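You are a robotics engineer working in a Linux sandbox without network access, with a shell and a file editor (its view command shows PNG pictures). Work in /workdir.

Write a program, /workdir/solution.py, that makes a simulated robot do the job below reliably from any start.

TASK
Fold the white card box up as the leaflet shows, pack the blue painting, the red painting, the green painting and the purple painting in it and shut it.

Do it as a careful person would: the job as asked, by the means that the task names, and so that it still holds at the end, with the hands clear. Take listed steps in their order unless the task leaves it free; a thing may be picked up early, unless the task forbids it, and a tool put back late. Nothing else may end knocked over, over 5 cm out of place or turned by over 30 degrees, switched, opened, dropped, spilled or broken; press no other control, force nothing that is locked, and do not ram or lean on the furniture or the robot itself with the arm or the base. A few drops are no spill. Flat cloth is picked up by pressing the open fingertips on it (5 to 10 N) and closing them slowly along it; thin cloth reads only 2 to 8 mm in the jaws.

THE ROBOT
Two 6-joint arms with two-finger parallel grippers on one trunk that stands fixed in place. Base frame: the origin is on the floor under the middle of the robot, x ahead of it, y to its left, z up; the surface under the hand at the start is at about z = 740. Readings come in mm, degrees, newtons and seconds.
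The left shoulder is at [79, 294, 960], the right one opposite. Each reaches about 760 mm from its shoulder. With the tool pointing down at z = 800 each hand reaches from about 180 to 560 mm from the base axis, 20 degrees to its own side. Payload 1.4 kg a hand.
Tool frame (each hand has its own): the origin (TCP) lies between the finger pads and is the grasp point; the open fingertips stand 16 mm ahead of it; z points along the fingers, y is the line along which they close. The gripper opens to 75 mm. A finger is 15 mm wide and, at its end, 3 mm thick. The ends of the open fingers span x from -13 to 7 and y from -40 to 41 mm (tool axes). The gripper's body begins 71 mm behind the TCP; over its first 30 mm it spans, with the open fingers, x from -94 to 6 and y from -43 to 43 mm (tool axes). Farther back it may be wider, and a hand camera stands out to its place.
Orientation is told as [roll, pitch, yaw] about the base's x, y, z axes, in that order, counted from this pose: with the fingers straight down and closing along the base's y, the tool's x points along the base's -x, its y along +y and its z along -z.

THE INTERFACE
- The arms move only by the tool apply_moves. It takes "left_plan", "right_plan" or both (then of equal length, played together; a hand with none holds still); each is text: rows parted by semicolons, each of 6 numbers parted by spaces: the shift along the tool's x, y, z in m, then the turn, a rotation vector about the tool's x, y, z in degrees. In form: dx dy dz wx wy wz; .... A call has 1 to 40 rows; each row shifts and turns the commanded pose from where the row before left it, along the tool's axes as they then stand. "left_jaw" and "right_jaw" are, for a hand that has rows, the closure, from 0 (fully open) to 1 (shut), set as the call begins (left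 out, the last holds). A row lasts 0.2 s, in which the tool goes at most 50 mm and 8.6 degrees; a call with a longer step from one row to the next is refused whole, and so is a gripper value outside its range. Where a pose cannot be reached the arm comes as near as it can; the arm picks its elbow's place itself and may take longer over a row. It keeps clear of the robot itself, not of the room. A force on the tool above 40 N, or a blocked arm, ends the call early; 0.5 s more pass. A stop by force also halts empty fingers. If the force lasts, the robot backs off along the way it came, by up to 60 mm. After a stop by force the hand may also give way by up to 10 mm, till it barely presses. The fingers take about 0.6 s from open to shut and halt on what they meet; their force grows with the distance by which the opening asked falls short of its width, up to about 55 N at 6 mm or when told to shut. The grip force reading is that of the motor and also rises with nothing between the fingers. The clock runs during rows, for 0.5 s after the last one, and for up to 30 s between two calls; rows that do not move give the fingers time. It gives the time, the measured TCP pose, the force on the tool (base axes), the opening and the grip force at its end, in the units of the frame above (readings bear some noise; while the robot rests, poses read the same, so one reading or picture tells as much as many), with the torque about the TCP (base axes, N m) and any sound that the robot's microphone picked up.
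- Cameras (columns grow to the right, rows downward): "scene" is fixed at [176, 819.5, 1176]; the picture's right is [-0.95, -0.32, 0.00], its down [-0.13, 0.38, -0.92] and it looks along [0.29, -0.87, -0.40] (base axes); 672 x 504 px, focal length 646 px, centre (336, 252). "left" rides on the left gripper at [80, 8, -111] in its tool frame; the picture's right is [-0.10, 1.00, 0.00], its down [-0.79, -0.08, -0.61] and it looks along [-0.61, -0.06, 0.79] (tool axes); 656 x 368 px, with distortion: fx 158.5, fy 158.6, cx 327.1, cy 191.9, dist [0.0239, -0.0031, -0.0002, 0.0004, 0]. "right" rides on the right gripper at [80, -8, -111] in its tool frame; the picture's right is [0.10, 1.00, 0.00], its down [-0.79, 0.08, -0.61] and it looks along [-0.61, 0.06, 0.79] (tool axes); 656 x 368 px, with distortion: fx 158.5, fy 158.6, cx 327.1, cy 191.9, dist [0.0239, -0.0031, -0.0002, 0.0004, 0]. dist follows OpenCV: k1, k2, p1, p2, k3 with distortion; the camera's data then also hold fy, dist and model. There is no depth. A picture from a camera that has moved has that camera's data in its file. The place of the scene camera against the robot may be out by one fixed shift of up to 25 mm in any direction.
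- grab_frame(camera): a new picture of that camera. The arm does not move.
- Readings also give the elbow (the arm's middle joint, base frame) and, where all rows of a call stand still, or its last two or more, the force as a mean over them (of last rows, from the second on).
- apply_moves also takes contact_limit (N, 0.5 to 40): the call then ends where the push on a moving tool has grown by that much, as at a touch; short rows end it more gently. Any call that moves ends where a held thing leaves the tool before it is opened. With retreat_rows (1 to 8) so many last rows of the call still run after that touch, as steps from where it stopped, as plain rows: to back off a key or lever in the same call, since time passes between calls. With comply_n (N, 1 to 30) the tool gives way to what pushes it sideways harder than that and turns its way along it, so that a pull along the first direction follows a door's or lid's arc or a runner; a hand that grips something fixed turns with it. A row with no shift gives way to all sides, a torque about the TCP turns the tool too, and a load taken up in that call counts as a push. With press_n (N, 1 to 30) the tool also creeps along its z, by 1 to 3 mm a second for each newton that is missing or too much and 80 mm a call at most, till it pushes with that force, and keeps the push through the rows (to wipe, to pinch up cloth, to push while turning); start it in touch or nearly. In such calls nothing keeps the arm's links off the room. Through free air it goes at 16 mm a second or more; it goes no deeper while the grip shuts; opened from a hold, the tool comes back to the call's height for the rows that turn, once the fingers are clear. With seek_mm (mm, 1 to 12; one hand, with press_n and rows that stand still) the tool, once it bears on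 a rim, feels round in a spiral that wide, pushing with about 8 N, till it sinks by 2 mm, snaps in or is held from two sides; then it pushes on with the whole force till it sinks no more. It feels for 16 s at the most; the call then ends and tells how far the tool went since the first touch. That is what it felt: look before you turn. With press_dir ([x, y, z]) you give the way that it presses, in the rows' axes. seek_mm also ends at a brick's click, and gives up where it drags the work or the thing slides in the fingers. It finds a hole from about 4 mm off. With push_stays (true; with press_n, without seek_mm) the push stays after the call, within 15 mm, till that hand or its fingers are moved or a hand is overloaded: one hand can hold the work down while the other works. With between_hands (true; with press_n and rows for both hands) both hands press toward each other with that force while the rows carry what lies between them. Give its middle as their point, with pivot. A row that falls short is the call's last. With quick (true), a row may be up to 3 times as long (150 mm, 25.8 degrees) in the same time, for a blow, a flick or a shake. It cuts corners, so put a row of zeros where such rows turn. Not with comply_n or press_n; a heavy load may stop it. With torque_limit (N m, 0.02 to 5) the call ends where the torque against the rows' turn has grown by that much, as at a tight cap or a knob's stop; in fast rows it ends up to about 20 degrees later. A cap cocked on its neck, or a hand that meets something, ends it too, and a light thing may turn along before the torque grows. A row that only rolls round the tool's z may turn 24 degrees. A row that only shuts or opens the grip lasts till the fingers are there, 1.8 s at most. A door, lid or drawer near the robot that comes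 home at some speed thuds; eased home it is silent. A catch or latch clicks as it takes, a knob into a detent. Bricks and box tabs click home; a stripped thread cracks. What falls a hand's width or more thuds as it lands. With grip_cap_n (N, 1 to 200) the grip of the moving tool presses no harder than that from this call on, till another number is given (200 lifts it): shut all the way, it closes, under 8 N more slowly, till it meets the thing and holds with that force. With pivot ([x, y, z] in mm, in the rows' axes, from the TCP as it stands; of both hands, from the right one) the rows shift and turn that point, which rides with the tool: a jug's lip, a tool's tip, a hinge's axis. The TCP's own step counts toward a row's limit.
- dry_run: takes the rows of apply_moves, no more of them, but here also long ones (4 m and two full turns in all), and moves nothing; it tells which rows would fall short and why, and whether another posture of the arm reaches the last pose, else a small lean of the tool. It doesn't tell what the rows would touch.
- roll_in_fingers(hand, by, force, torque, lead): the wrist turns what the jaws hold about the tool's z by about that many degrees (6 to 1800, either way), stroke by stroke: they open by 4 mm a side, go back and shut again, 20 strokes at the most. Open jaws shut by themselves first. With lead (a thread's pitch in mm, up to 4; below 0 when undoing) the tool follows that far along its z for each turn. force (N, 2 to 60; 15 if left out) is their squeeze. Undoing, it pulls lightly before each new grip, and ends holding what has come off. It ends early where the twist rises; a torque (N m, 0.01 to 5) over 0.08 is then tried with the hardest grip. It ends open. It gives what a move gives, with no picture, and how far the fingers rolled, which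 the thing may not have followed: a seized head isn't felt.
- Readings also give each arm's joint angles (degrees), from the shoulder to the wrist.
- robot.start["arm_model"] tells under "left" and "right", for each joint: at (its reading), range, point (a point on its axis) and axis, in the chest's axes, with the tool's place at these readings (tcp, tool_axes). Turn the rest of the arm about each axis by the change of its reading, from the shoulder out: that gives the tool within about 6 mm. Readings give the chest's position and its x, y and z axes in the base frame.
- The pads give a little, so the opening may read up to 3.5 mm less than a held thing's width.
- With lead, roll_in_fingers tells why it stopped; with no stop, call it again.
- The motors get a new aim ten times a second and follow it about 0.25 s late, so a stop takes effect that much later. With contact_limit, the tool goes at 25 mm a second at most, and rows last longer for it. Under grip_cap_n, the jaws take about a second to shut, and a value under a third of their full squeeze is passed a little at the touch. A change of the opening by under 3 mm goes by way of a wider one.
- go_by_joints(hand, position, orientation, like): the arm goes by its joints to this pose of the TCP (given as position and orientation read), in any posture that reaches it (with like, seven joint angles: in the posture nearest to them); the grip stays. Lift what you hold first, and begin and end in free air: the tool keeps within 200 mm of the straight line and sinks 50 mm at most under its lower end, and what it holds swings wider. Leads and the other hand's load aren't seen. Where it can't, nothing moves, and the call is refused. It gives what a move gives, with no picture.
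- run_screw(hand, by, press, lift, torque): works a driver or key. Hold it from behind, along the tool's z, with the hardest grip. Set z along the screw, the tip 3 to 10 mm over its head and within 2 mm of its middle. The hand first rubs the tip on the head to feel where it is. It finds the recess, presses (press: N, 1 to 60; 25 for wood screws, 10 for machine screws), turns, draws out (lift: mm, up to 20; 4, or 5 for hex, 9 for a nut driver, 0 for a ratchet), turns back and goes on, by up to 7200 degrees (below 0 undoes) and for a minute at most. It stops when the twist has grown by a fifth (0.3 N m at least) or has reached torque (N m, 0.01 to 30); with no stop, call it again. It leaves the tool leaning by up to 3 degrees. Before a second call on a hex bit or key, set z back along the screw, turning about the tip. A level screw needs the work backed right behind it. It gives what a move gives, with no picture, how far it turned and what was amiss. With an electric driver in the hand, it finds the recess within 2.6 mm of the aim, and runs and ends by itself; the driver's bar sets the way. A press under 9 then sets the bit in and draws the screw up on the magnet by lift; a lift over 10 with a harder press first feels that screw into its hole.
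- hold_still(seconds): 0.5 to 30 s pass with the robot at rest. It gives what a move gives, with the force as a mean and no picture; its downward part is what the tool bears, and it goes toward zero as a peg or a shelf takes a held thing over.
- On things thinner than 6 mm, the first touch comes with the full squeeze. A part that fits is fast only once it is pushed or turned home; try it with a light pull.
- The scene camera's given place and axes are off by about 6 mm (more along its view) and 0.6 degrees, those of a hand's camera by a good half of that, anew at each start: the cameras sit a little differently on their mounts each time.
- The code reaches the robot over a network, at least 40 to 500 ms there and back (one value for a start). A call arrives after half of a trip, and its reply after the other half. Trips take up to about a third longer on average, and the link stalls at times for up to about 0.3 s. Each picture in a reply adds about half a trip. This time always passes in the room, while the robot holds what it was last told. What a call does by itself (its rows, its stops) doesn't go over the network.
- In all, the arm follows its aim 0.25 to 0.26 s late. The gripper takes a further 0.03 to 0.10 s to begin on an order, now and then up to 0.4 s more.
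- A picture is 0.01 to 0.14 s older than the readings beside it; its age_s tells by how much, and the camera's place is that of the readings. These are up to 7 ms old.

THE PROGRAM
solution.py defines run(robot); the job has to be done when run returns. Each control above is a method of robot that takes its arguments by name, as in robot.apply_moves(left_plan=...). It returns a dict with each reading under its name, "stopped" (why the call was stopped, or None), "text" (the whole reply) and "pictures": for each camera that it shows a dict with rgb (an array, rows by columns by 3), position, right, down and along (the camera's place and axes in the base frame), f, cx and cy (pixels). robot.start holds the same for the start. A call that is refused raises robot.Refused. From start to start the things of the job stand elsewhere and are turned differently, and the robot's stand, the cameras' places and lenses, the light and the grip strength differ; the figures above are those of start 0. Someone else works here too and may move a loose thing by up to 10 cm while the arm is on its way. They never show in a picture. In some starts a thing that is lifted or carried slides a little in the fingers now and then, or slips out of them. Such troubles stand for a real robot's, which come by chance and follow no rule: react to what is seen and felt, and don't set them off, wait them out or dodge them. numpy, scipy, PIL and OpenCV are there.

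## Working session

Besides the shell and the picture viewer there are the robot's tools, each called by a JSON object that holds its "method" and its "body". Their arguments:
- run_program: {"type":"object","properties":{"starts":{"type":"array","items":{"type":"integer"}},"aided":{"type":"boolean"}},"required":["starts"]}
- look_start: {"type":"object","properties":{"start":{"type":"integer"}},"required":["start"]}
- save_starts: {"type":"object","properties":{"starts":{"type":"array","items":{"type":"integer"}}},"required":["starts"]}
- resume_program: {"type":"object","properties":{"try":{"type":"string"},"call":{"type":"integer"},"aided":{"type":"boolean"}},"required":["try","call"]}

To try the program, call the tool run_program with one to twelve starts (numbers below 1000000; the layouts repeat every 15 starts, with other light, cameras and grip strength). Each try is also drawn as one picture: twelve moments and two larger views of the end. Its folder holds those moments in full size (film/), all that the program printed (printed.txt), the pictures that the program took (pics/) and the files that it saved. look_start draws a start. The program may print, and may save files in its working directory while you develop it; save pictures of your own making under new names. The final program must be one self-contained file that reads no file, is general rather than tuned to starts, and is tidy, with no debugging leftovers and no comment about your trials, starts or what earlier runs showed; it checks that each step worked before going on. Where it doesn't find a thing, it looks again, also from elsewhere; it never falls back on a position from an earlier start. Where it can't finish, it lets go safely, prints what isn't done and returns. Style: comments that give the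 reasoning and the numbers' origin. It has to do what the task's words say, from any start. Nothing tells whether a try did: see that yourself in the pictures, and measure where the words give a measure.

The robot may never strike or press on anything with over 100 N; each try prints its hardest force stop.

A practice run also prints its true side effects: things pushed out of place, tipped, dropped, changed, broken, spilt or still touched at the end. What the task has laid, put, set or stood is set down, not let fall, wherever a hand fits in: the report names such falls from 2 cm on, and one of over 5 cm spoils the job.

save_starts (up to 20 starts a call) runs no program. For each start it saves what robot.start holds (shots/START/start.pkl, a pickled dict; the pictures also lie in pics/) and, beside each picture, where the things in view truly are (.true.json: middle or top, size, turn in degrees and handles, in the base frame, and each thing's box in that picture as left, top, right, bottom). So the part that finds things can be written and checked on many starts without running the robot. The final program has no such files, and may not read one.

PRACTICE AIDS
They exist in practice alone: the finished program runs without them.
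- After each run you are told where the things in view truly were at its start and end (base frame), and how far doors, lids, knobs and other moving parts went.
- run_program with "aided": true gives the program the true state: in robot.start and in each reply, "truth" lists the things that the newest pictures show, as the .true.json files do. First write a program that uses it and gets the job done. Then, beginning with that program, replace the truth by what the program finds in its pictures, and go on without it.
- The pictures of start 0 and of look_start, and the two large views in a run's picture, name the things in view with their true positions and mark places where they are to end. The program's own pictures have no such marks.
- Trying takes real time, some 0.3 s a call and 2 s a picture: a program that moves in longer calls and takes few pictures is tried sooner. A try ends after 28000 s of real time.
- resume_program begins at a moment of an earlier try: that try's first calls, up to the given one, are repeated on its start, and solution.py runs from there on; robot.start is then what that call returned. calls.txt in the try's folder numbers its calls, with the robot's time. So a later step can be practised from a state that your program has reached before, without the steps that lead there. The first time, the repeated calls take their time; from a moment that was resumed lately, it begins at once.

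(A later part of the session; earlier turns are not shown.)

```bash
cd /workdir; ls dev runs | head -120; wc -l dev/*.py solution.py
```

```text
dev:
e1.py
e10.py
e11.py
e12.py
e13.py
e14.py
e15.py
e16.py
e17.py
e18.py
e19.py
e2.py
e20.py
e21.py
e22.py
e23.py
e3.py
e4.py
e5.py
e6.py
e7.py
e8.py
e9.py
fit2.py
fit_outline.py
fitcol.py
kin.py
lg.sh
lib.py
mk.sh
mock.py
opt.py
ortho.py
p_arm.py
p_cal.py
p_core.py
p_dev.py
p_devmove.py
p_fold.py
p_see.py
sheet.py
spheres.npy

runs:
002_start5
003_start0
004_start0
005_start0
006_start13
006_start14
007_start13
008_start13
009_start13
010_start13
011_start13
012_start13
013_start13
014_start13
015_start13
016_start13
017_start13
018_start13
019_start13
020_start13
021_start13
022_start13
023_start13
024_start13
025_start13
026_start13
027_start13
028_start13
029_start13
030_start13
    22 dev/e1.py
    32 dev/e10.py
    39 dev/e11.py
    64 dev/e12.py
    14 dev/e13.py
    34 dev/e14.py
    36 dev/e15.py
    29 dev/e16.py
    15 dev/e17.py
    29 dev/e18.py
    20 dev/e19.py
    22 dev/e2.py
    16 dev/e20.py
    15 dev/e21.py
    22 dev/e22.py
     5 dev/e23.py
    21 dev/e3.py
    36 dev/e4.py
    26 dev/e5.py
    28 dev/e6.py
    31 dev/e7.py
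    47 dev/e8.py
    42 dev/e9.py
    20 dev/fit2.py
    77 dev/fit_outline.py
    38 dev/fitcol.py
    38 dev/kin.py
     8 dev/lib.py
    26 dev/mock.py
    26 dev/opt.py
    22 dev/ortho.py
   252 dev/p_arm.py
    93 dev/p_cal.py
   122 dev/p_core.py
    98 dev/p_dev.py
    49 dev/p_devmove.py
   324 dev/p_fold.py
   272 dev/p_see.py
    12 dev/sheet.py
  1166 solution.py
  3288 total
```

```bash
cd /workdir; cat dev/p_core.py dev/p_arm.py
```

```text
import numpy as np
import cv2
from scipy.optimize import least_squares
from scipy.spatial.distance import cdist
from scipy.spatial.transform import Rotation as Ro

HANDS = ('left', 'right')
TABLE = 740.0
X, Y, Z = np.eye(3)


def rot(axis, deg):
    axis = np.asarray(axis, float)
    return cv2.Rodrigues(axis / np.linalg.norm(axis) * np.radians(deg))[0]


def rotvec(R):
    return np.degrees(Ro.from_matrix(R).as_rotvec())


def tf(R=None, p=None):
    T = np.eye(4)
    if R is not None:
        T[:3, :3] = R
    if p is not None:
        T[:3, 3] = p
    return T


def inv(T):
    return tf(T[:3, :3].T, -T[:3, :3].T @ T[:3, 3])


def ap(T, P):
    return np.asarray(P, float) @ T[:3, :3].T + T[:3, 3]


def about(axis, deg, point):
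    R = rot(axis, deg)
    point = np.asarray(point, float)
    return tf(R, point - R @ point)


def shifted(T, d):
    return tf(T[:3, :3], T[:3, 3] + np.asarray(d, float))


def blend(A, B, t):
    w = Ro.from_matrix(A[:3, :3].T @ B[:3, :3]).as_rotvec()
    return tf(A[:3, :3] @ cv2.Rodrigues(w * t)[0], A[:3, 3] * (1 - t) + B[:3, 3] * t)


def wrap(a):
    return (a + 180.0) % 360.0 - 180.0


DOWN = np.diag([-1.0, 1.0, -1.0])
SIGN = {'left': -1.0, 'right': 1.0}
HOME = np.array([[0.0, 0, 1], [0, 1, 0], [-1, 0, 0]])
LIMITS = np.array([[-148, 173], [-88, 118], [2, 175], [-88, 88], [2, 178], [-118, 118.0]])
UPPER, FORE, WRIST = 264.0, np.array([245.0, 60.0]), 74.0
TIP = 15.5
WRIST_TO_TIP = np.array([44.0, 0.0, 166.3 + TIP])


def arm_base(hand):
    return np.array([60.0, -300.0 * SIGN[hand], 960.0])


def link_frames(hand, q):
    """The frames of upper arm, forearm, the two wrist links and the fingertips, for six joint angles."""
    s = SIGN[hand]
    R1 = rot(Z, s * q[0])
    R2 = R1 @ rot(Y, q[1])
    R3 = R2 @ rot(Y, q[2] - 90)
    R4 = R3 @ rot(Y, q[3])
    R5 = R4 @ rot(Z, -s * (q[4] - 90))
    R = R5 @ rot(X, s * q[5]) @ HOME
    shoulder = arm_base(hand) + R1 @ [20, 0, 0]
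    elbow = shoulder + R2 @ [0, 0, UPPER]
    fourth = elbow + R3 @ [FORE[0], 0, FORE[1]]
    wrist = fourth + R4 @ [WRIST, 0, 0]
    return np.array([tf(R2, shoulder), tf(R3, elbow), tf(R4, fourth), tf(R5, wrist), tf(R, wrist + R @ WRIST_TO_TIP)])


def forward(hand, q):
    """The fingertips' pose, and each joint's point and axis."""
    s, F = SIGN[hand], link_frames(hand, q)
    across = F[0, :3, 1]
    return F[4], np.array([arm_base(hand), *F[[0, 1, 2, 3, 3], :3, 3]]), np.array([s * Z, across, across, across, -s * F[2, :3, 2], s * F[3, :3, 0]])


def inverse(hand, T):
    """Joint angles (elbow up) for a tool pose, and the least room (degrees) left to a joint's end."""
    s = SIGN[hand]
    w = T[:3, 3] - T[:3, :3] @ WRIST_TO_TIP - arm_base(hand)
    yaw = np.degrees(np.arctan2(w[1], w[0]))
    M = rot(Z, -yaw) @ T[:3, :3] @ HOME.T
    side = np.degrees(np.arcsin(np.clip(M[1, 0], -1, 1)))
    pitch = np.degrees(np.arctan2(-M[2, 0], M[0, 0]))
    if pitch < -90:
        pitch += 360
    roll = np.degrees(np.arctan2(-M[1, 2], M[1, 1]))
    r = np.hypot(w[0], w[1]) - 20 - WRIST * np.cos(np.radians(pitch))
    h = w[2] + WRIST * np.sin(np.radians(pitch))
    d, fore = np.hypot(r, h), np.hypot(*FORE)
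    bend = np.degrees(np.arccos(np.clip((d * d - UPPER ** 2 - fore ** 2) / (2 * UPPER * fore), -1, 1)))
    lean = np.degrees(np.arctan2(r, h) - np.arctan2(fore * np.sin(np.radians(bend)), UPPER + fore * np.cos(np.radians(bend))))
    elbow = bend + np.degrees(np.arctan2(FORE[1], FORE[0]))
    q = np.array([s * yaw, lean, elbow, pitch - lean - elbow + 90, 90 - s * side, s * roll])
    room = min((q - LIMITS[:, 0]).min(), (LIMITS[:, 1] - q).min(), bend - 15 - max(0, d - UPPER - fore))
    return q, room


def read_pose(reply, hand):
    R = Ro.from_euler('xyz', reply[hand + '_orientation'], degrees=True).as_matrix() @ DOWN
    return tf(R, reply[hand + '_position'] + TIP * R[:, 2])


def tool(p, yaw=0.0, pitch=0.0, roll=0.0):
    """pitch > 0: fingers point forward (away from the camera's side); roll > 0: fingers point to the left."""
    return tf(rot(Z, yaw) @ rot(Y, -pitch) @ rot(X, roll) @ DOWN, p)


# ---------------------------------------------------------------- the arms

STIFFNESS = np.array([80, 80, 80, 10, 10, 10]) * np.pi / 180
DEAD_BAND = np.array([0.28, 0.68, 0.55, 0.38, 0.4, 0.38])
BACKLASH = np.array([0.125, 0.03, 0.02, 0.03, 0.04, 0.03])
SAG = np.array([0, 0.04, 0.1, 0.4, 0.5, 0.5])
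PLAY = np.array([0, 0, 0, 0.06, 0.06, 0.06])


class Trouble(Exception):
    """A step of the job did not work."""


def jacobian(hand, q):
    T, points, axes = forward(hand, q)
    return np.vstack([np.cross(axes, T[:3, 3] - points).T * np.pi / 180, axes.T])


def weight_torque(hand, q):
    T, P, A = forward(hand, q)
    masses = np.array([0, 1.5, 1.0, 0.45, 0.4, 0.8])
    centres = np.array([P[0], (P[1] + P[2]) / 2, (P[2] + P[3]) / 2, (P[3] + P[4]) / 2, P[4], ap(T, [-35, 0, -105])])
    lever = np.cumsum((masses[:, None] * centres)[::-1], 0)[::-1] - np.cumsum(masses[::-1])[::-1, None] * P
    return -9.81e-3 * (A[:, 0] * lever[:, 1] - A[:, 1] * lever[:, 0])


class Arm:
    """What is known of one arm: its calibration, what it was told and where it has got to."""

    def __init__(self, hand, start):
        self.hand = hand
        self.errors = np.zeros(12)
        self.local = np.eye(4)
        self.told = read_pose(start, hand)
        self.mount = inv(self.told) @ View(start['pictures'][hand]).given
        self.band, self.bias, self.trim = DEAD_BAND.copy(), np.zeros(6), np.zeros(6)
        self.way, self.slack, self.push = np.zeros(6), np.zeros(6), np.zeros(6)
        self.q = inverse(hand, self.told)[0]
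        self.read(start)
        self.aim = self.q.copy()

    def read(self, reply):
        q = inverse(self.hand, read_pose(reply, self.hand))[0]
        self.slack = np.clip(self.slack + (q - self.q) / 0.25, -1, 1)
        self.q = q
        self.force = np.array(reply[self.hand + '_wrist_force'], float)
        self.torque = np.array(reply[self.hand + '_torque'], float)
        self.width = reply[self.hand + '_gripper_width']

    def effort(self, q, push):
        """The joint torques that make the fingertips exert a force (N) and a moment (N mm)."""
        J = jacobian(self.hand, q)
        return J[:3].T @ push[:3] * (0.18 / np.pi) + J[3:].T @ push[3:] / 1000

    def give(self, q, slack, effort):
        torque = weight_torque(self.hand, q) - effort
        return SAG * torque + PLAY * np.tanh(torque / 0.1) - BACKLASH * slack

    def stand(self, errors):
        base = tf(None, arm_base(self.hand))
        return nudge(base, errors[6:]) @ inv(base)

    def model(self, links, errors):
        return self.stand(errors) @ forward(self.hand, links + errors[:6])[0]

    @property
    def links(self):
        lag = inverse(self.hand, self.told)[0] - self.q - self.bias
        return self.q + self.give(self.q, self.slack, STIFFNESS * (lag - np.clip(lag, -self.band, self.band)))

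    @property
    def pose(self):
        return self.local @ self.model(self.links, self.errors)

    @property
    def goal(self):
        return self.local @ self.model(self.aim + self.give(self.aim, self.way, self.effort(self.aim, self.push)), self.errors)

    def joints(self, G, push=np.zeros(6)):
        """The joint readings at which the fingertips truly are at G, and the room left to the joints' ends."""
        q, room = inverse(self.hand, inv(self.local @ self.stand(self.errors)) @ G)
        q = q - self.errors[:6]
        q = q - self.give(q, self.way, self.effort(q, push))
        return q, min(room, (q - LIMITS[:, 0]).min(), (LIMITS[:, 1] - q).min())

    def room(self, G):
        """Degrees to spare at G; 3 mm from the trunk count as one."""
        q, room = self.joints(G)
        return min(room, trunk_room(self.hand, q) / 3 - 3)

    def order(self, q, push):
        """The pose to command so that the joints come to rest at q while the fingertips exert `push`."""
        free = q + self.effort(q, push) / STIFFNESS
        self.way = np.clip(self.way + (free - self.aim - self.effort(self.aim, self.push) / STIFFNESS) / 0.12, -1, 1)
        self.aim, self.push = q, push
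        q = np.clip(free + self.band * self.way + self.bias + self.trim, LIMITS[:, 0] + 1.5, LIMITS[:, 1] - 1.5)
        q[2] = max(q[2], 24.0)
        return forward(self.hand, q)[0]

    def learn(self):
        """After a long free move, what is left of the error tunes the friction and weight terms."""
        error = np.clip(self.aim - self.q + self.trim, -0.6, 0.6)
        self.band = np.clip(self.band + 0.12 * error * self.way, 0.6 * DEAD_BAND, 1.6 * DEAD_BAND)
        self.bias = np.clip(self.bias + 0.2 * error, -0.8, 0.8)


def row(A, B):
    D = inv(A @ tf(None, -TIP * Z)) @ B @ tf(None, -TIP * Z)
    return D[:3, 3], rotvec(D[:3, :3])


# Balls (link, x, y, z, radius) that cover an arm with the margin that its controller keeps, as dry_run tells it.
BALLS = np.array([(0, 0, 0, 264, 50), (0, 0, 0, 204, 52), (1, 16, 0, 60, 80), (1, 120, 0, 60, 28), (1, 175, 0, 60, 30), (1, 229, 0, 62, 45),
                  (1, 252, 0, 62, 45), (2, 22, 0, 0, 42), (2, 84, 0, 46, 25), (2, 55, 0, 71, 30), (3, -10, 0, 5, 29), (3, 5, 0, 72, 30),
                  (4, -45, 0, -164, 30), (4, -45, 0, -110, 40), (4, 82, 0, -128, 26), (4, 43, 0, -140, 12), (4, -45, 0, -60, 25)]
                 + [(4, x, side * y, z, r) for side in (1, -1) for x, y, z, r in ((3, 55, -76, 10), (-45, 52, -80, 13), (-85, 53, -76, 12), (-15, 36, -20, 15))], float)


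def balls(hand, q):
    F = link_frames(hand, q)[BALLS[:, 0].astype(int)]
    return np.einsum('kij,kj->ki', F[:, :3, :3], BALLS[:, 1:4]) + F[:, :3, 3]


def apart(joints):
    """The least room between the two arms at these joint angles."""
    return (cdist(*(balls(hand, joints[hand]) for hand in HANDS)) - BALLS[:, 4] - BALLS[:, 4:]).min()


def trunk_room(hand, q):
    """The room between an arm and the robot's pedestal, which is guarded out to x = 160, |y| = 250, z = 870."""
    P = balls(hand, q)
    beyond = np.c_[P[:, 0], np.abs(P[:, 1]), P[:, 2]] - [160, 250, 870]
    return (np.linalg.norm(np.maximum(beyond, 0), axis=1) + np.minimum(beyond.max(1), 0) - BALLS[:, 4]).min()


class Rig:
    """Both arms, moved in true poses of the point between their fingertips."""

    def __init__(self, robot):
        self.robot = robot
        self.arms = {hand: Arm(hand, robot.start) for hand in HANDS}
        self.heard = ''

    def __getitem__(self, hand):
        return self.arms[hand]

    def play(self, plans, jaws=None, **options):
        """Runs lists of (joint angles, push), one for each row."""
        count = max(len(plan) for plan in plans.values())
        orders = {h: [self[h].told] + [self[h].order(*plan[min(i, len(plan) - 1)]) for i in range(count)] for h, plan in plans.items()}
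        steps = []
        for i in range(count):
            n = int(np.ceil(max(max(np.linalg.norm(d) / 48, np.linalg.norm(w) / 8.3, 1e-6) for d, w in (row(*o[i:i + 2]) for o in orders.values()))))
            steps += [{h: blend(o[i], o[i + 1], (k + 1) / n) for h, o in orders.items()} for k in range(n)]
        for first in range(0, len(steps), 40):
            call = dict(options)
            for hand in plans:
                poses = [self[hand].told] + [step[hand] for step in steps[first:first + 40]]
                call[hand + '_plan'] = ';'.join('%.6f %.6f %.6f %.4f %.4f %.4f' % (*d / 1000, *w) for d, w in map(row, poses, poses[1:]))
                self[hand].told = poses[-1]
                if jaws and hand in jaws:
                    call[hand + '_jaw'] = float(np.clip(1 - jaws[hand] / 75.0, 0, 1))
            reply = self.robot.apply_moves(**call)
            self.heard += reply['text']
            for arm in self.arms.values():
                arm.read(reply)
            note(self, plans, reply)
            if reply['stopped'] or 'out of reach' in reply['text']:
                raise Trouble('an arm was stopped on its way')

    def move(self, paths, jaws=None, mm=10.0, deg=5.0, rest=0, **options):
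        """Straight lines through each hand's waypoints: poses, or pairs of a pose and the push there."""
        paths = {h: [(w[0], np.r_[w[1], 0, 0, 0][:6]) if isinstance(w, tuple) else (w, np.zeros(6)) for w in (p if isinstance(p, list) else [p])] for h, p in paths.items()}
        plans = {h: [] for h in paths}
        here = {h: (self[h].goal, self[h].push) for h in paths}
        for i in range(max(len(p) for p in paths.values())):
            there = {h: p[min(i, len(p) - 1)] for h, p in paths.items()}
            n = int(np.ceil(max(max(np.linalg.norm(there[h][0][:3, 3] - here[h][0][:3, 3]) / mm, 1e-6,
                                    np.linalg.norm(rotvec(here[h][0][:3, :3].T @ there[h][0][:3, :3])) / deg,
                                    np.linalg.norm(there[h][1][:3] - here[h][1][:3]) / 2.5) for h in paths)))
            for h in paths:
                for t in np.arange(1, n + 1) / n:
                    push = here[h][1] * (1 - t) + there[h][1] * t
                    q, room = self[h].joints(blend(here[h][0], there[h][0], t), push)
                    check(h, q, room)
                    if room < -4:
                        raise Trouble('a place is out of the %s arm\'s reach' % h)
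                    plans[h].append((q, push))
            here = there
        self.play({h: plan + plan[-1:] * rest for h, plan in plans.items()}, jaws, **options)

    def travel(self, goals, jaws=None, over=TABLE + 75):
        """Flies the hands together, in turn, or with one of them parked first: whichever keeps them apart."""
        def gap(stages):
            at, least = {h: self[h].goal for h in HANDS}, np.inf
            for stage in stages:
                ends = [{h: self[h].joints(shifted(T, Z * max(0.0, over - T[2, 3])))[0] for h, T in poses.items()} for poses in (at, {**at, **stage})]
                least = min([least] + [apart({h: ends[0][h] * (1 - t) + ends[1][h] * t for h in HANDS}) + 25 * abs(2 * t - 1) ** 3 for t in np.linspace(0, 1, 13)])
                at.update(stage)
            return least
        final = {**{h: self[h].goal for h in HANDS}, **goals}
        ways = [[goals]] + [[{h: goals[h]} for h in order if h in goals] for order in (HANDS, HANDS[::-1])]
        ways += [[{a: PARK[a]}, {b: final[b]}, {a: final[a]}] for a, b in (HANDS, HANDS[::-1])]
        for stage in max(ways, key=lambda stages: min(gap(stages), 30) - len(stages)):
            self.fly(stage, {h: w for h, w in (jaws or {}).items() if h in stage}, over)

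    def fly(self, goals, jaws=None, over=None):
        """Through free air by the joints; with `over`, by way of that height above both ends."""
        legs = {}
        for hand, G in goals.items():
            arm = self[hand]
            arm.trim = np.zeros(6)
            ends = [arm.goal, G]
            if over:
                ends[1:1] = [shifted(T, Z * max(0.0, over - T[2, 3])) for T in ends]
            legs[hand] = [arm.aim] + [arm.joints(T)[0] for T in ends[1:]]
            check(hand, *arm.joints(G))
            if arm.joints(G)[1] < -4:
                raise Trouble('a place is out of the %s arm\'s reach' % hand)
        plans = {hand: [] for hand in goals}
        for i in range(3 if over else 1):
            n = int(np.ceil(max(np.max(np.abs(leg[i + 1] - leg[i]) / [4, 4, 5, 7, 7, 8]) for leg in legs.values()))) + 1
            for hand, leg in legs.items():
                ease = [1 - (1 - t) ** 1.4 if i == (2 if over else 0) else t for t in np.arange(1, n + 1) / n]
                plans[hand] += [(leg[i] + (leg[i + 1] - leg[i]) * t, np.zeros(6)) for t in ease]
        self.play(plans, jaws)
        for hand in goals:
            self[hand].learn()

    def settle(self, *hands, within=1.0, tries=4):
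        """Works off the error that friction has left, in free air."""
        for _ in range(tries):
            off = [h for h in hands if np.linalg.norm(self[h].pose[:3, 3] - self[h].goal[:3, 3]) > within]
            if not off:
                break
            for hand in off:
                arm = self[hand]
                error = arm.aim - arm.q
                wrong = np.abs(error) * np.linalg.norm(jacobian(hand, arm.q)[:3], axis=0) > 0.45 * within
                turned = wrong & (error * arm.way < 0)
                arm.trim = np.clip(arm.trim + np.where(turned, -0.25 * arm.band * np.sign(error), 0.8 * error * wrong), -1.5, 1.5)
                arm.way = np.where(wrong, np.sign(error), arm.way)
            self.play({h: [(self[h].aim, self[h].push)] for h in off})

    def look(self, camera):
        view = View(self.robot.grab_frame(camera=camera)['pictures'][camera])
        if camera in HANDS:
            view.pose = self[camera].pose @ self[camera].mount
        shot(self, camera, view)
        return view
```

```bash
cd /workdir; cat dev/p_fold.py
```

```text
# ---------------------------------------------------------------- folding

def unit(deg):
    return np.array([np.cos(np.radians(deg)), 0.0, np.sin(np.radians(deg))])


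def other(hand):
    return HANDS[1 - HANDS.index(hand)]


class Station:
    """A hand at work across a crease. Its frame has x outward over the flat panel, y along the crease and z up."""

    def __init__(self, arm, frame, gap, flip, pitch=0.0):
        self.arm, self.frame, self.gap, self.flip, self.pitch = arm, frame, gap, flip, pitch

    def pose(self, p, lean=0.0, finger=1.0):
        """The outer (1) or inner (-1) fingertip at p, the fingers pointing inward by `lean` degrees."""
        R = rot(Y, lean) @ rot(Z, 90 + 180 * self.flip) @ rot(Y, -self.pitch) @ DOWN
        corner = 6.0 * np.clip(self.pitch / 5, -1, 1)
        return self.frame @ tf(R, p - R @ [corner, (1 if self.flip else -1) * finger * self.gap / 2, 0])

    def tip(self, finger=1.0):
        corner = 6.0 * np.clip(self.pitch / 5, -1, 1)
        return ap(inv(self.frame) @ self.arm.pose, [corner, (1 if self.flip else -1) * finger * self.gap / 2, 0])

    def at(self, p, lean=0.0, push=(0, 0, 0), finger=1.0):
        T = self.pose(np.asarray(p, float), lean, finger)
        force = self.frame[:3, :3] @ push
        return T, np.r_[force, np.cross(ap(self.frame, p) - T[:3, 3], force)]


def station(arm, frame, gap, places, pitch=0.0):
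    """The way round, and the least change of pitch, at which the arm reaches all these (place, lean)."""
    def merit(s):
        room = min(arm.room(s.pose(np.array(p, float), lean)) for p, lean in places)
        return min(room, 10) - 0.1 * abs(s.pitch - pitch) + 0.01 * min(room, 40)
    return max((Station(arm, frame, gap, flip, p) for flip in (False, True) for p in range(-10, 36, 5)), key=merit)


def finger_points(gap):
    """Points on the outline of the fingers, up to 55 mm from their tips."""
    return np.array([(x, side * (gap / 2 + 3 + 0.3 * d), -d) for d in range(0, 56, 8) for x in np.linspace(-6 - d - 2.3 * max(0, d - 40), 6, 2 + d // 7) for side in (-1, 1)])


class Job:
    def __init__(self, rig, B):
        self.rig, self.B, self.angles = rig, B, {}
        self.held = None

    def crease(self, name, along=0.0):
        parent, point, axis = PANELS[name][:3]
        flat = tf(np.array([np.cross(Z, axis), -axis, Z]).T, np.array([*point, 0]) + np.abs(axis) * along)
        return self.B @ frames(self.angles)[parent] @ flat

    def spots(self, frame, across, along):
        """A grid of places in a crease's frame, in the floor's coordinates."""
        return [ap(inv(self.B) @ frame, [u, v, 0])[:2] for u in across for v in along]

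    def nearer(self, frame):
        """The hand on whose side the frame's x points."""
        return 'left' if frame[1, 0] > 0 else 'right'

    def finger_room(self, T, gap=0.0):
        """How far the fingers at T stay from the panels that stand up."""
        P, least = ap(inv(self.B) @ T, finger_points(gap)), 50.0
        for name, F in frames(self.angles).items():
            outline = np.array(PANELS[name][3])
            if ap(F, np.c_[outline, 0 * outline[:, 0]])[:, 2].max() > 15:
                Q = ap(inv(F), P) - CARD / 2 * Z
                beyond = np.maximum(0, np.maximum(outline.min(0) - Q[:, :2], Q[:, :2] - outline.max(0)))
                least = min(least, np.linalg.norm(np.c_[beyond, Q[:, 2]], axis=1).min())
        return least

    def begin(self, hand, gap, path, spots, force=24.0):
        """Brings a hand to the start of its path, and presses the other one's shut fingers on one of the spots.

        Spot, turn and lean are those that leave the most room to the working arm, the joints' ends and the walls.
        """
        holder, push = self.rig[other(hand)], -force * np.r_[Z, 0, 0, 0]
        busy = np.array([balls(hand, self.rig[hand].joints(T)[0]) for T in path]).reshape(-1, 3)

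        def merit(T):
            q, room = holder.joints(T)
            if room < 3:
                return room - 100
            told = q + holder.effort(q, push) / STIFFNESS
            gaps = [(cdist(balls(holder.hand, j), busy) - BALLS[:, 4:] - np.tile(BALLS[:, 4], len(path))).min() for j in (q, told)]
            room = min(room, inverse(holder.hand, forward(holder.hand, told)[0])[1], holder.room(shifted(T, 70 * Z)))
            least = min(*gaps, 3 * room, trunk_room(holder.hand, told), 45)
            return min(least, 3 * self.finger_room(T) - 6) + 10 * -T[2, 2]
        tilts = [np.eye(3)] + [rot(rot(Z, a + yaw_of(self.B)) @ X, lean) for a in range(0, 360, 45) for lean in (15, 28)]
        heading = np.degrees(np.arctan2(*(self.B[:3, 3] - arm_base(holder.hand))[1::-1]))
        T = max((tf(tilt @ rot(Z, heading + turn) @ DOWN, ap(self.B, [*spot, CARD])) for spot in spots for turn in range(-90, 91, 30) for tilt in tilts), key=merit)
        say('hold', ap(inv(self.B), T[:3, 3]), merit(T))
        T = shifted(T, Z * (6 * abs(T[2, 0]) + 3 * abs(T[2, 1])))
        self.rig.travel({hand: path[0], holder.hand: shifted(T, 60 * Z)}, {hand: gap, holder.hand: 0})
        self.rig.move({holder.hand: [shifted(T, 20 * Z), shifted(T, 3 * Z)]}, mm=9)
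        self.rig.move({holder.hand: [(T, push * 2 / force), (T, push)]}, mm=3)
        self.held = (holder.hand, T, push)
        say('held', holder.force)
        look(self)

    def work(self, hand, path, jaws=None, **options):
        """Moves one hand while the other leans against half of its sideways push."""
        path = path if isinstance(path, list) else [path]
        holder, T, push = self.held
        return self.rig.move({hand: path, holder: [(T, push - np.r_[0.5 * w[1][:2], 0, 0, 0, 0]) for w in path]}, None if jaws is None else {hand: jaws}, **options)

    def let_go(self):
        holder, T, push = self.held
        self.rig.move({holder: [(T, 0.1 * push), shifted(T, 8 * Z), shifted(T, 20 * Z)]}, mm=5)
        self.rig.move({holder: shifted(T, 70 * Z)}, mm=15)
        self.held = None

    def follow(self, s, steps, force, most, slack=4.0, finger=1.0):
        """Takes the fingertip through (place, lean, direction of the push), pushing as hard as it takes."""
        for p, lean, way in steps:
            for _ in range(5):
                self.work(s.arm.hand, s.at(p, lean, force * way, finger), mm=4, deg=4, rest=1)
                lag = (p - s.tip(finger)) @ way
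                force = np.clip(force + 0.2 * lag, 0, most)
                if lag < slack or force == most:
                    break
        return force

    def crack(self, name, opposite, edge, width, along=0.0, top=33.0, squeeze=8.0):
        """Holds one panel flat and lifts the edge of the opposite one, so that the card between turns up."""
        frame, reach, lean = self.crease(opposite, along), edge + width, 8
        hand = self.nearer(frame)

        def arc(a, squeeze, out=0.0):
            return s.at((reach + out) * unit(a) - width * X, lean, min(a / 15, 1) * 250 / reach * unit(a + 90) - squeeze * unit(a))
        s = station(self.rig[hand], frame, 45, [((edge + 10, 0, 0), lean), (reach * unit(top) - width * X, lean)])
        self.begin(hand, s.gap, [s.pose([edge + 9, 0, 50], lean), arc(0, 0)[0], arc(top, 0)[0]], self.spots(frame, [-width - 0.7 * edge], [0]))
        self.rig.move({hand: [s.at([edge + 9, 0, 20], lean), s.at([edge + 9, 0, 5], lean)]}, mm=9)
        self.rig.move({hand: s.at([edge + 9, 0, 0], lean, -2.5 * Z)}, mm=3)
        self.work(hand, s.at([edge, 0, 0], lean, -4 * Z - 4 * X), mm=3, rest=1)
        self.work(hand, s.at([edge, 0, 0], lean, -4 * Z - squeeze * X), mm=3)
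        reached = 0.0
        for a, pace in ((0.06, 3), (0.3, 7), (0.52, 8), (0.75, 8), (1, 8)):
            self.work(hand, arc(a * top, squeeze), mm=pace)
            x, _, z = s.tip() + width * X
            if np.hypot(x, z) < reach - 18:
                self.work(hand, s.at((x - width, 0, z + 15), lean), mm=10)
                break
            reached = np.degrees(np.arctan2(z, x))
        else:
            self.work(hand, [arc(0.7 * top, squeeze), arc(0.4 * top, squeeze), arc(0.35 * top, 0, 3), arc(0.35 * top, 0, 16)], mm=10)
        self.let_go()
        say('crack', name, reached)
        return reached

    def fold(self, name, edge, strength, end, spot, along=0.0):
        """Scoops up a cracked panel and presses it over to `end` degrees."""
        frame = self.crease(name, along)
        hand, r = self.nearer(frame), edge - 9
        s = station(self.rig[hand], frame, 30, [((edge + 9, 0, 0), 20), ((-r, 0, 10), 8)])
        self.begin(hand, s.gap, [s.pose([edge + 9, 0, 50], 20), s.pose(30 * Z, 5), s.pose(r * unit(end), 8)], self.spots(frame, [spot], [0]))
        self.rig.move({hand: [s.at([edge + 9, 0, 20], 20), s.at([edge + 9, 0, 5], 20)]}, mm=9)
        self.rig.move({hand: s.at([edge + 9, 0, 1], 20, -1.5 * Z)}, mm=3)
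        rise = [(0.9, 0.05, 20, -0.7, 0), (0.84, 0.16, 20, -1.3, 0.6), (0.72, 0.35, 20, -1.3, 0.7), (0.53, 0.53, 12, -1.0, 0.4), (0.3, 0.68, 5, -0.7, 0.1), (0, 0.72, 5, -0.6, 0)]
        rise = [s.at([x * edge, 0, z * edge], lean, strength * np.array([fx, 0, fz])) for x, z, lean, fx, fz in rise]
        self.work(hand, rise[0], mm=3.5, rest=1)
        self.work(hand, rise[1:], mm=3.5, rest=1)
        steps = [(r * unit(a) + 1.5 * Z - 1.5 * unit(a + 90), 8, unit(a + 90)) for a in np.linspace(105, end, 4)]
        force = self.follow(s, steps, strength, 2.2 * strength, 2)
        back = steps[-2::-1] + [(r * unit(75), 8, -X)]
        self.work(hand, [s.at(p, lean, way * 0.5 * force * max(0, 1 - k / 3)) for k, (p, lean, way) in enumerate(back)] + [s.at(back[-1][0] + 40 * Z + 10 * X, 8)], mm=6)

    def tuck(self, name, end=164.0):
        """Grips an ear and turns it about its crease until it nearly meets its side wall."""
        side, (_, y), axis = PANELS[name][:3]
        frame = self.crease(side)
        hand, r = self.nearer(frame), 44 if name.startswith("ear") else 41
        way = np.sign(y * frame[:3, 1] @ self.B[:3, 1])
        s = Station(self.rig[hand], frame, 0, way < 0, 15)
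        flat, wall = s.pose(np.array([2.0, way * (abs(y) + r), 23]), 4), self.B @ frames({side: 86})[side]

        def turned(e):
            return wall @ about(axis, e, [0, y, CARD / 2]) @ inv(wall) @ flat
        first = self.angles.get(name, 0.0)
        spots = self.spots(frame, [-125, -150], -way * np.array([0, 35, 105, 140])) + self.spots(frame, [-170], -way * np.array([105, 140]))
        self.begin(hand, 30, [shifted(turned(first), 45 * Z)] + [turned(e) for e in np.linspace(first, end, 9)], spots, 18)
        self.rig.move({hand: turned(first)}, mm=9)
        self.rig.move({hand: turned(first)}, {hand: 0}, rest=3, grip_cap_n=25)
        self.rig.move({hand: [turned(e) for e in np.linspace(first, end, 12)[1:]]}, mm=8, deg=7.5, rest=2)
        self.rig.move({hand: [turned(e) for e in np.linspace(end, 92, 6)[1:]]}, mm=8, deg=7.5)
        self.drop_wall(hand, turned(92))
        self.let_go()

    def take_wall(self, s, moves=(), spots=None):
        """Grips the wall at a station, with the other hand holding one of the spots if any are given; returns the hand's pose."""
        hand, G = s.arm.hand, s.pose(np.array([2 + s.gap / 2, 0, 18]), 4)
        if spots:
            self.begin(hand, s.gap, [shifted(G, 50 * Z)] + [M @ G for M in moves], spots)
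        else:
            self.rig.travel({hand: shifted(G, 50 * Z), other(hand): PARK[other(hand)]}, {hand: s.gap})
        self.rig.move({hand: G}, mm=8)
        self.rig.move({hand: G}, {hand: 0}, rest=4, grip_cap_n=20)
        return G

    def handle(self, moves, hands=HANDS, sides=('sideR', 'sideL'), along=0.0):
        """The station at a side wall from which an arm best follows these moves of the box, and its joints' room."""
        def room(s):
            G = s.pose(np.array([2 + s.gap / 2, 0, 18]), 4)
            return min(s.arm.room(T) for T in [shifted(G, 50 * Z)] + [M @ G for M in moves] + [shifted(moves[-1] @ G, 50 * Z)])
        options = [Station(self.rig[hand], self.crease(side, along), 36, flip, pitch) for hand in hands for side in sides for flip in (False, True) for pitch in (0, 12, 24)]
        s = max(options, key=lambda s: min(room(s), 25) - 0.4 * s.pitch)
        return s, room(s)

    def drop_wall(self, hand, G):
        self.rig.move({hand: G}, {hand: 30}, rest=1, grip_cap_n=200)
        self.rig.move({hand: G @ tf(None, -50 * Z)}, mm=12)

    def carry(self, target):
        """Slides the box to the target by a side wall, in two stages if no arm reaches all the way."""
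        moves = [blend(self.B, target, t) @ inv(self.B) for t in np.linspace(0, 1, 7)]
        s, room = self.handle(moves)
        if room < 5 and abs(wrap(yaw_of(target) - yaw_of(self.B))) > 30:
            self.carry(blend(self.B, target, 0.5))
            return self.carry(target)
        G, hand = self.take_wall(s), s.arm.hand
        self.rig.move({hand: [M @ G for M in moves[1:]]}, mm=10, deg=3.5)
        self.drop_wall(hand, moves[-1] @ G)
        self.B = target

    def heave(self, name, spots, hand, side, along, top=34.0):
        """Holds a panel flat at one of the spots and turns the tray up about that panel's crease, by a side wall."""
        frame = self.crease(name)
        moves = [frame @ about(Y, a, CARD / 2 * Z) @ inv(frame) for a in (0, top / 2, top)]
        G = self.take_wall(self.handle(moves, [hand], [side], along)[0], moves, spots)
        lever = np.linalg.norm(ap(inv(frame), G[:3, 3])[[0, 2]])

        def turned(a):
            M = frame @ about(Y, a, CARD / 2 * Z) @ inv(frame)
            return M @ G, M[:3, 2] * min(a / 15, 1) * (260 / lever + 0.4)
        self.work(hand, [turned(a * top) for a in (0.33, 0.67, 1)], mm=8, deg=3, rest=1)
        self.work(hand, [turned(a * top) for a in (0.67, 0.4)] + [(turned(0.3 * top)[0], np.zeros(3))], mm=8, deg=3)
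        self.let_go()
        self.rig.move({hand: G}, mm=6, deg=3)
        self.drop_wall(hand, G)

    def front_station(self):
        frame = self.crease('front')
        hand = self.nearer(frame)
        s = station(self.rig[hand], frame, 30, [((100, 0, 0), 15), ((0, 0, 80), 5), ((45, 0, 15), -15)])
        s.frame = shifted(frame, 8 * s.pose(np.zeros(3))[:3, 0] * [1, 1, 0])
        return s, hand

    def hold_for_front(self, s, path):
        self.begin(s.arm.hand, s.gap, path, [(x, y) for x in (-40, 0, 40) for y in (35, 50)], 30)

    def crease_roll(self):
        """Lifts the front upright, grips its end and swings it back down, so that the wall's top creases bend; then presses them flat."""
        (s, hand), edge = self.front_station(), 91.3
        self.hold_for_front(s, [s.pose([edge + 10, 0, 50], 15), s.pose([0, 0, 80], 8), s.pose([15, 0, 58], 0), s.pose([60, 0, 14], -15), s.pose([10, 0, 15], 8)])
        self.rig.move({hand: [s.at([edge + 10, 0, 20], 15), s.at([edge + 10, 0, 2], 15)]}, mm=8)
        for part in ((6,), (18, 30), (42, 54), (66, 78)):
            self.work(hand, [s.at(edge * unit(a) - [2.5, 0, min(10, 4 + a / 2)], np.interp(a, [50, 90], [15, 8]), min(a / 18, 1) * 2.6 * unit(a + 90) - np.interp(a, [30, 70], [3.5, 0]) * unit(a)) for a in part], mm=6, rest=1)
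        s.gap = 3

        def gripped(front, inner, force):
            p = 1.5 * Z + 43.2 * unit(front) + 6.5 * unit((front + inner) / 2) + 9 * unit(inner)
            return s.at(p, 90 - inner, force * unit(front - 90), finger=0)
        self.work(hand, (shifted(gripped(82, 82, 0)[0], -10 * s.frame[:3, 0]), gripped(82, 82, -2)[1]), mm=6)
        self.work(hand, gripped(82, 82, -2), 0, mm=4, rest=2, grip_cap_n=40)
        for part in (((70, 88, 1.5), (58, 93, 4)), ((44, 98, 5.5), (28, 102, 6.5)), ((14, 105, 7), (0, 105, 9))):
            self.work(hand, [gripped(*p) for p in part], mm=4, rest=1)
        s.gap = 26
        steps = [(np.array([45, 0, 7]) + 33 * unit(a) - 1.5 * unit(a + 90), 8, unit(a + 90)) for a in (105, 125, 142, 158, 174)]
        self.work(hand, s.at(steps[0][0], 0, 3 * steps[0][2]), s.gap, mm=4, grip_cap_n=200)
        force = self.follow(s, steps[1:], 5, 14, 2)
        back = steps[-2::-1]
        self.work(hand, [s.at(p, lean, way * 0.5 * force * max(0, 1 - k / 3)) for k, (p, lean, way) in enumerate(back)] + [s.at([62, 0, 42], 8), s.at([62, 0, 75], 8)], mm=6)

    def roll_front(self):
        """Raises the front wall with the outer finger, presses the inner wall down with the other and pinches the two together."""
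        s, hand = self.front_station()
        s.gap = 74
        path = [s.pose([62, 0, 70], 22), s.pose([62, 0, 1], 22), s.pose([2, 0, 30], 25), s.pose([2, 0, 20], 0)]
        if self.held:
            self.rig.move({hand: path[0]}, {hand: s.gap})
        else:
            self.hold_for_front(s, path)
        self.rig.move({hand: [s.at([62, 0, 20], 22), s.at([62, 0, 4], 22)]}, mm=9)
        self.rig.move({hand: s.at([62, 0, 1], 22, -1.5 * Z)}, mm=3)
        self.work(hand, [s.at([x, 0, z], 22, [fx, 0, fz]) for x, z, fx, fz in ((41, 2, -3, 0), (37, 7, -4.5, 2), (32, 16, -4.5, 3))], mm=3.5, rest=1)
        force = self.follow(s, [(33 * unit(a) + 1.5 * Z + 1.5 * unit(a - 90), 24, unit(a + 90)) for a in (50, 70, 88)], 4.5, 9, 2)
        for gap, lean, z, press, share in ((56, 24, 33, 0, 1), (44, 20, 33, 1.5, 0.8), (42, 10, 31, 4, 0.4), (39, 3, 25, 5, 0.3), (33, 0, 19, 5, 0.4), (22, 0, 13, 3, 0.6), (13, 0, 11, 0, 0.7), (5, 0, 11, 0, 0.7)):
            s.gap = gap
            self.work(hand, s.at([2.5 - max(0, 9.5 - gap) / 2, 0, z], lean, -share * force * X - press * Z), gap, mm=4, rest=1)
        s.gap = 24
        self.work(hand, s.at([9, 0, 12], 0), 24, mm=4, rest=1)
        self.work(hand, s.at([9, 0, 70], 0), mm=8)
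        self.let_go()

    def grasp(self, hand, P, target):
        """The hand's poses for taking a painting from P and leaving it at the target, leaning no more than the reach asks."""
        def best_way_round(T, pitch, roll):
            ways = [T @ tool([0, 0, 3 + 6 * unit(abs(pitch))[2] + 25 * unit(abs(roll))[2]], flip, pitch, roll) for flip in (0, 180)]
            return max(((min(self.rig[hand].room(shifted(G, h * Z)) for h in (0, 50)), G) for G in ways), key=lambda way: way[0])

        def option(pitch, roll):
            (a, G), (b, end) = best_way_round(P, pitch, roll), best_way_round(target, pitch, roll)
            return min(a, b, 6) - 0.08 * abs(pitch) - 0.5 * abs(roll), G, end
        return max((option(p, r) for p in range(-30, 41, 10) for r in range(-12, 13, 4)), key=lambda o: o[0])[1:]

    def shift_painting(self, hand, P, target, height):
        G, end = self.grasp(hand, P, target)
        self.rig.travel({hand: shifted(G, 50 * Z), other(hand): PARK[other(hand)]}, {hand: 72})
        self.rig.move({hand: shifted(G, 20 * Z)}, mm=10)
        self.rig.settle(hand, within=1.5)
        self.rig.move({hand: G}, mm=6)
        self.rig.move({hand: G}, {hand: 0}, rest=4, grip_cap_n=25)
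        say('grip', self.rig[hand].width)
        lift = [shifted(T, Z * (height + TABLE - Q[2, 3])) for T, Q in ((G, P), (end, target))]
        self.rig.move({hand: lift[0]}, mm=10)
        self.rig.fly({hand: lift[1]})
        self.rig.move({hand: [shifted(end, 4 * Z), (end, -2 * Z)]}, mm=6)
        self.rig.move({hand: end}, {hand: 60}, rest=1, grip_cap_n=200)
        self.rig.move({hand: shifted(end, 55 * Z)}, mm=12)
```

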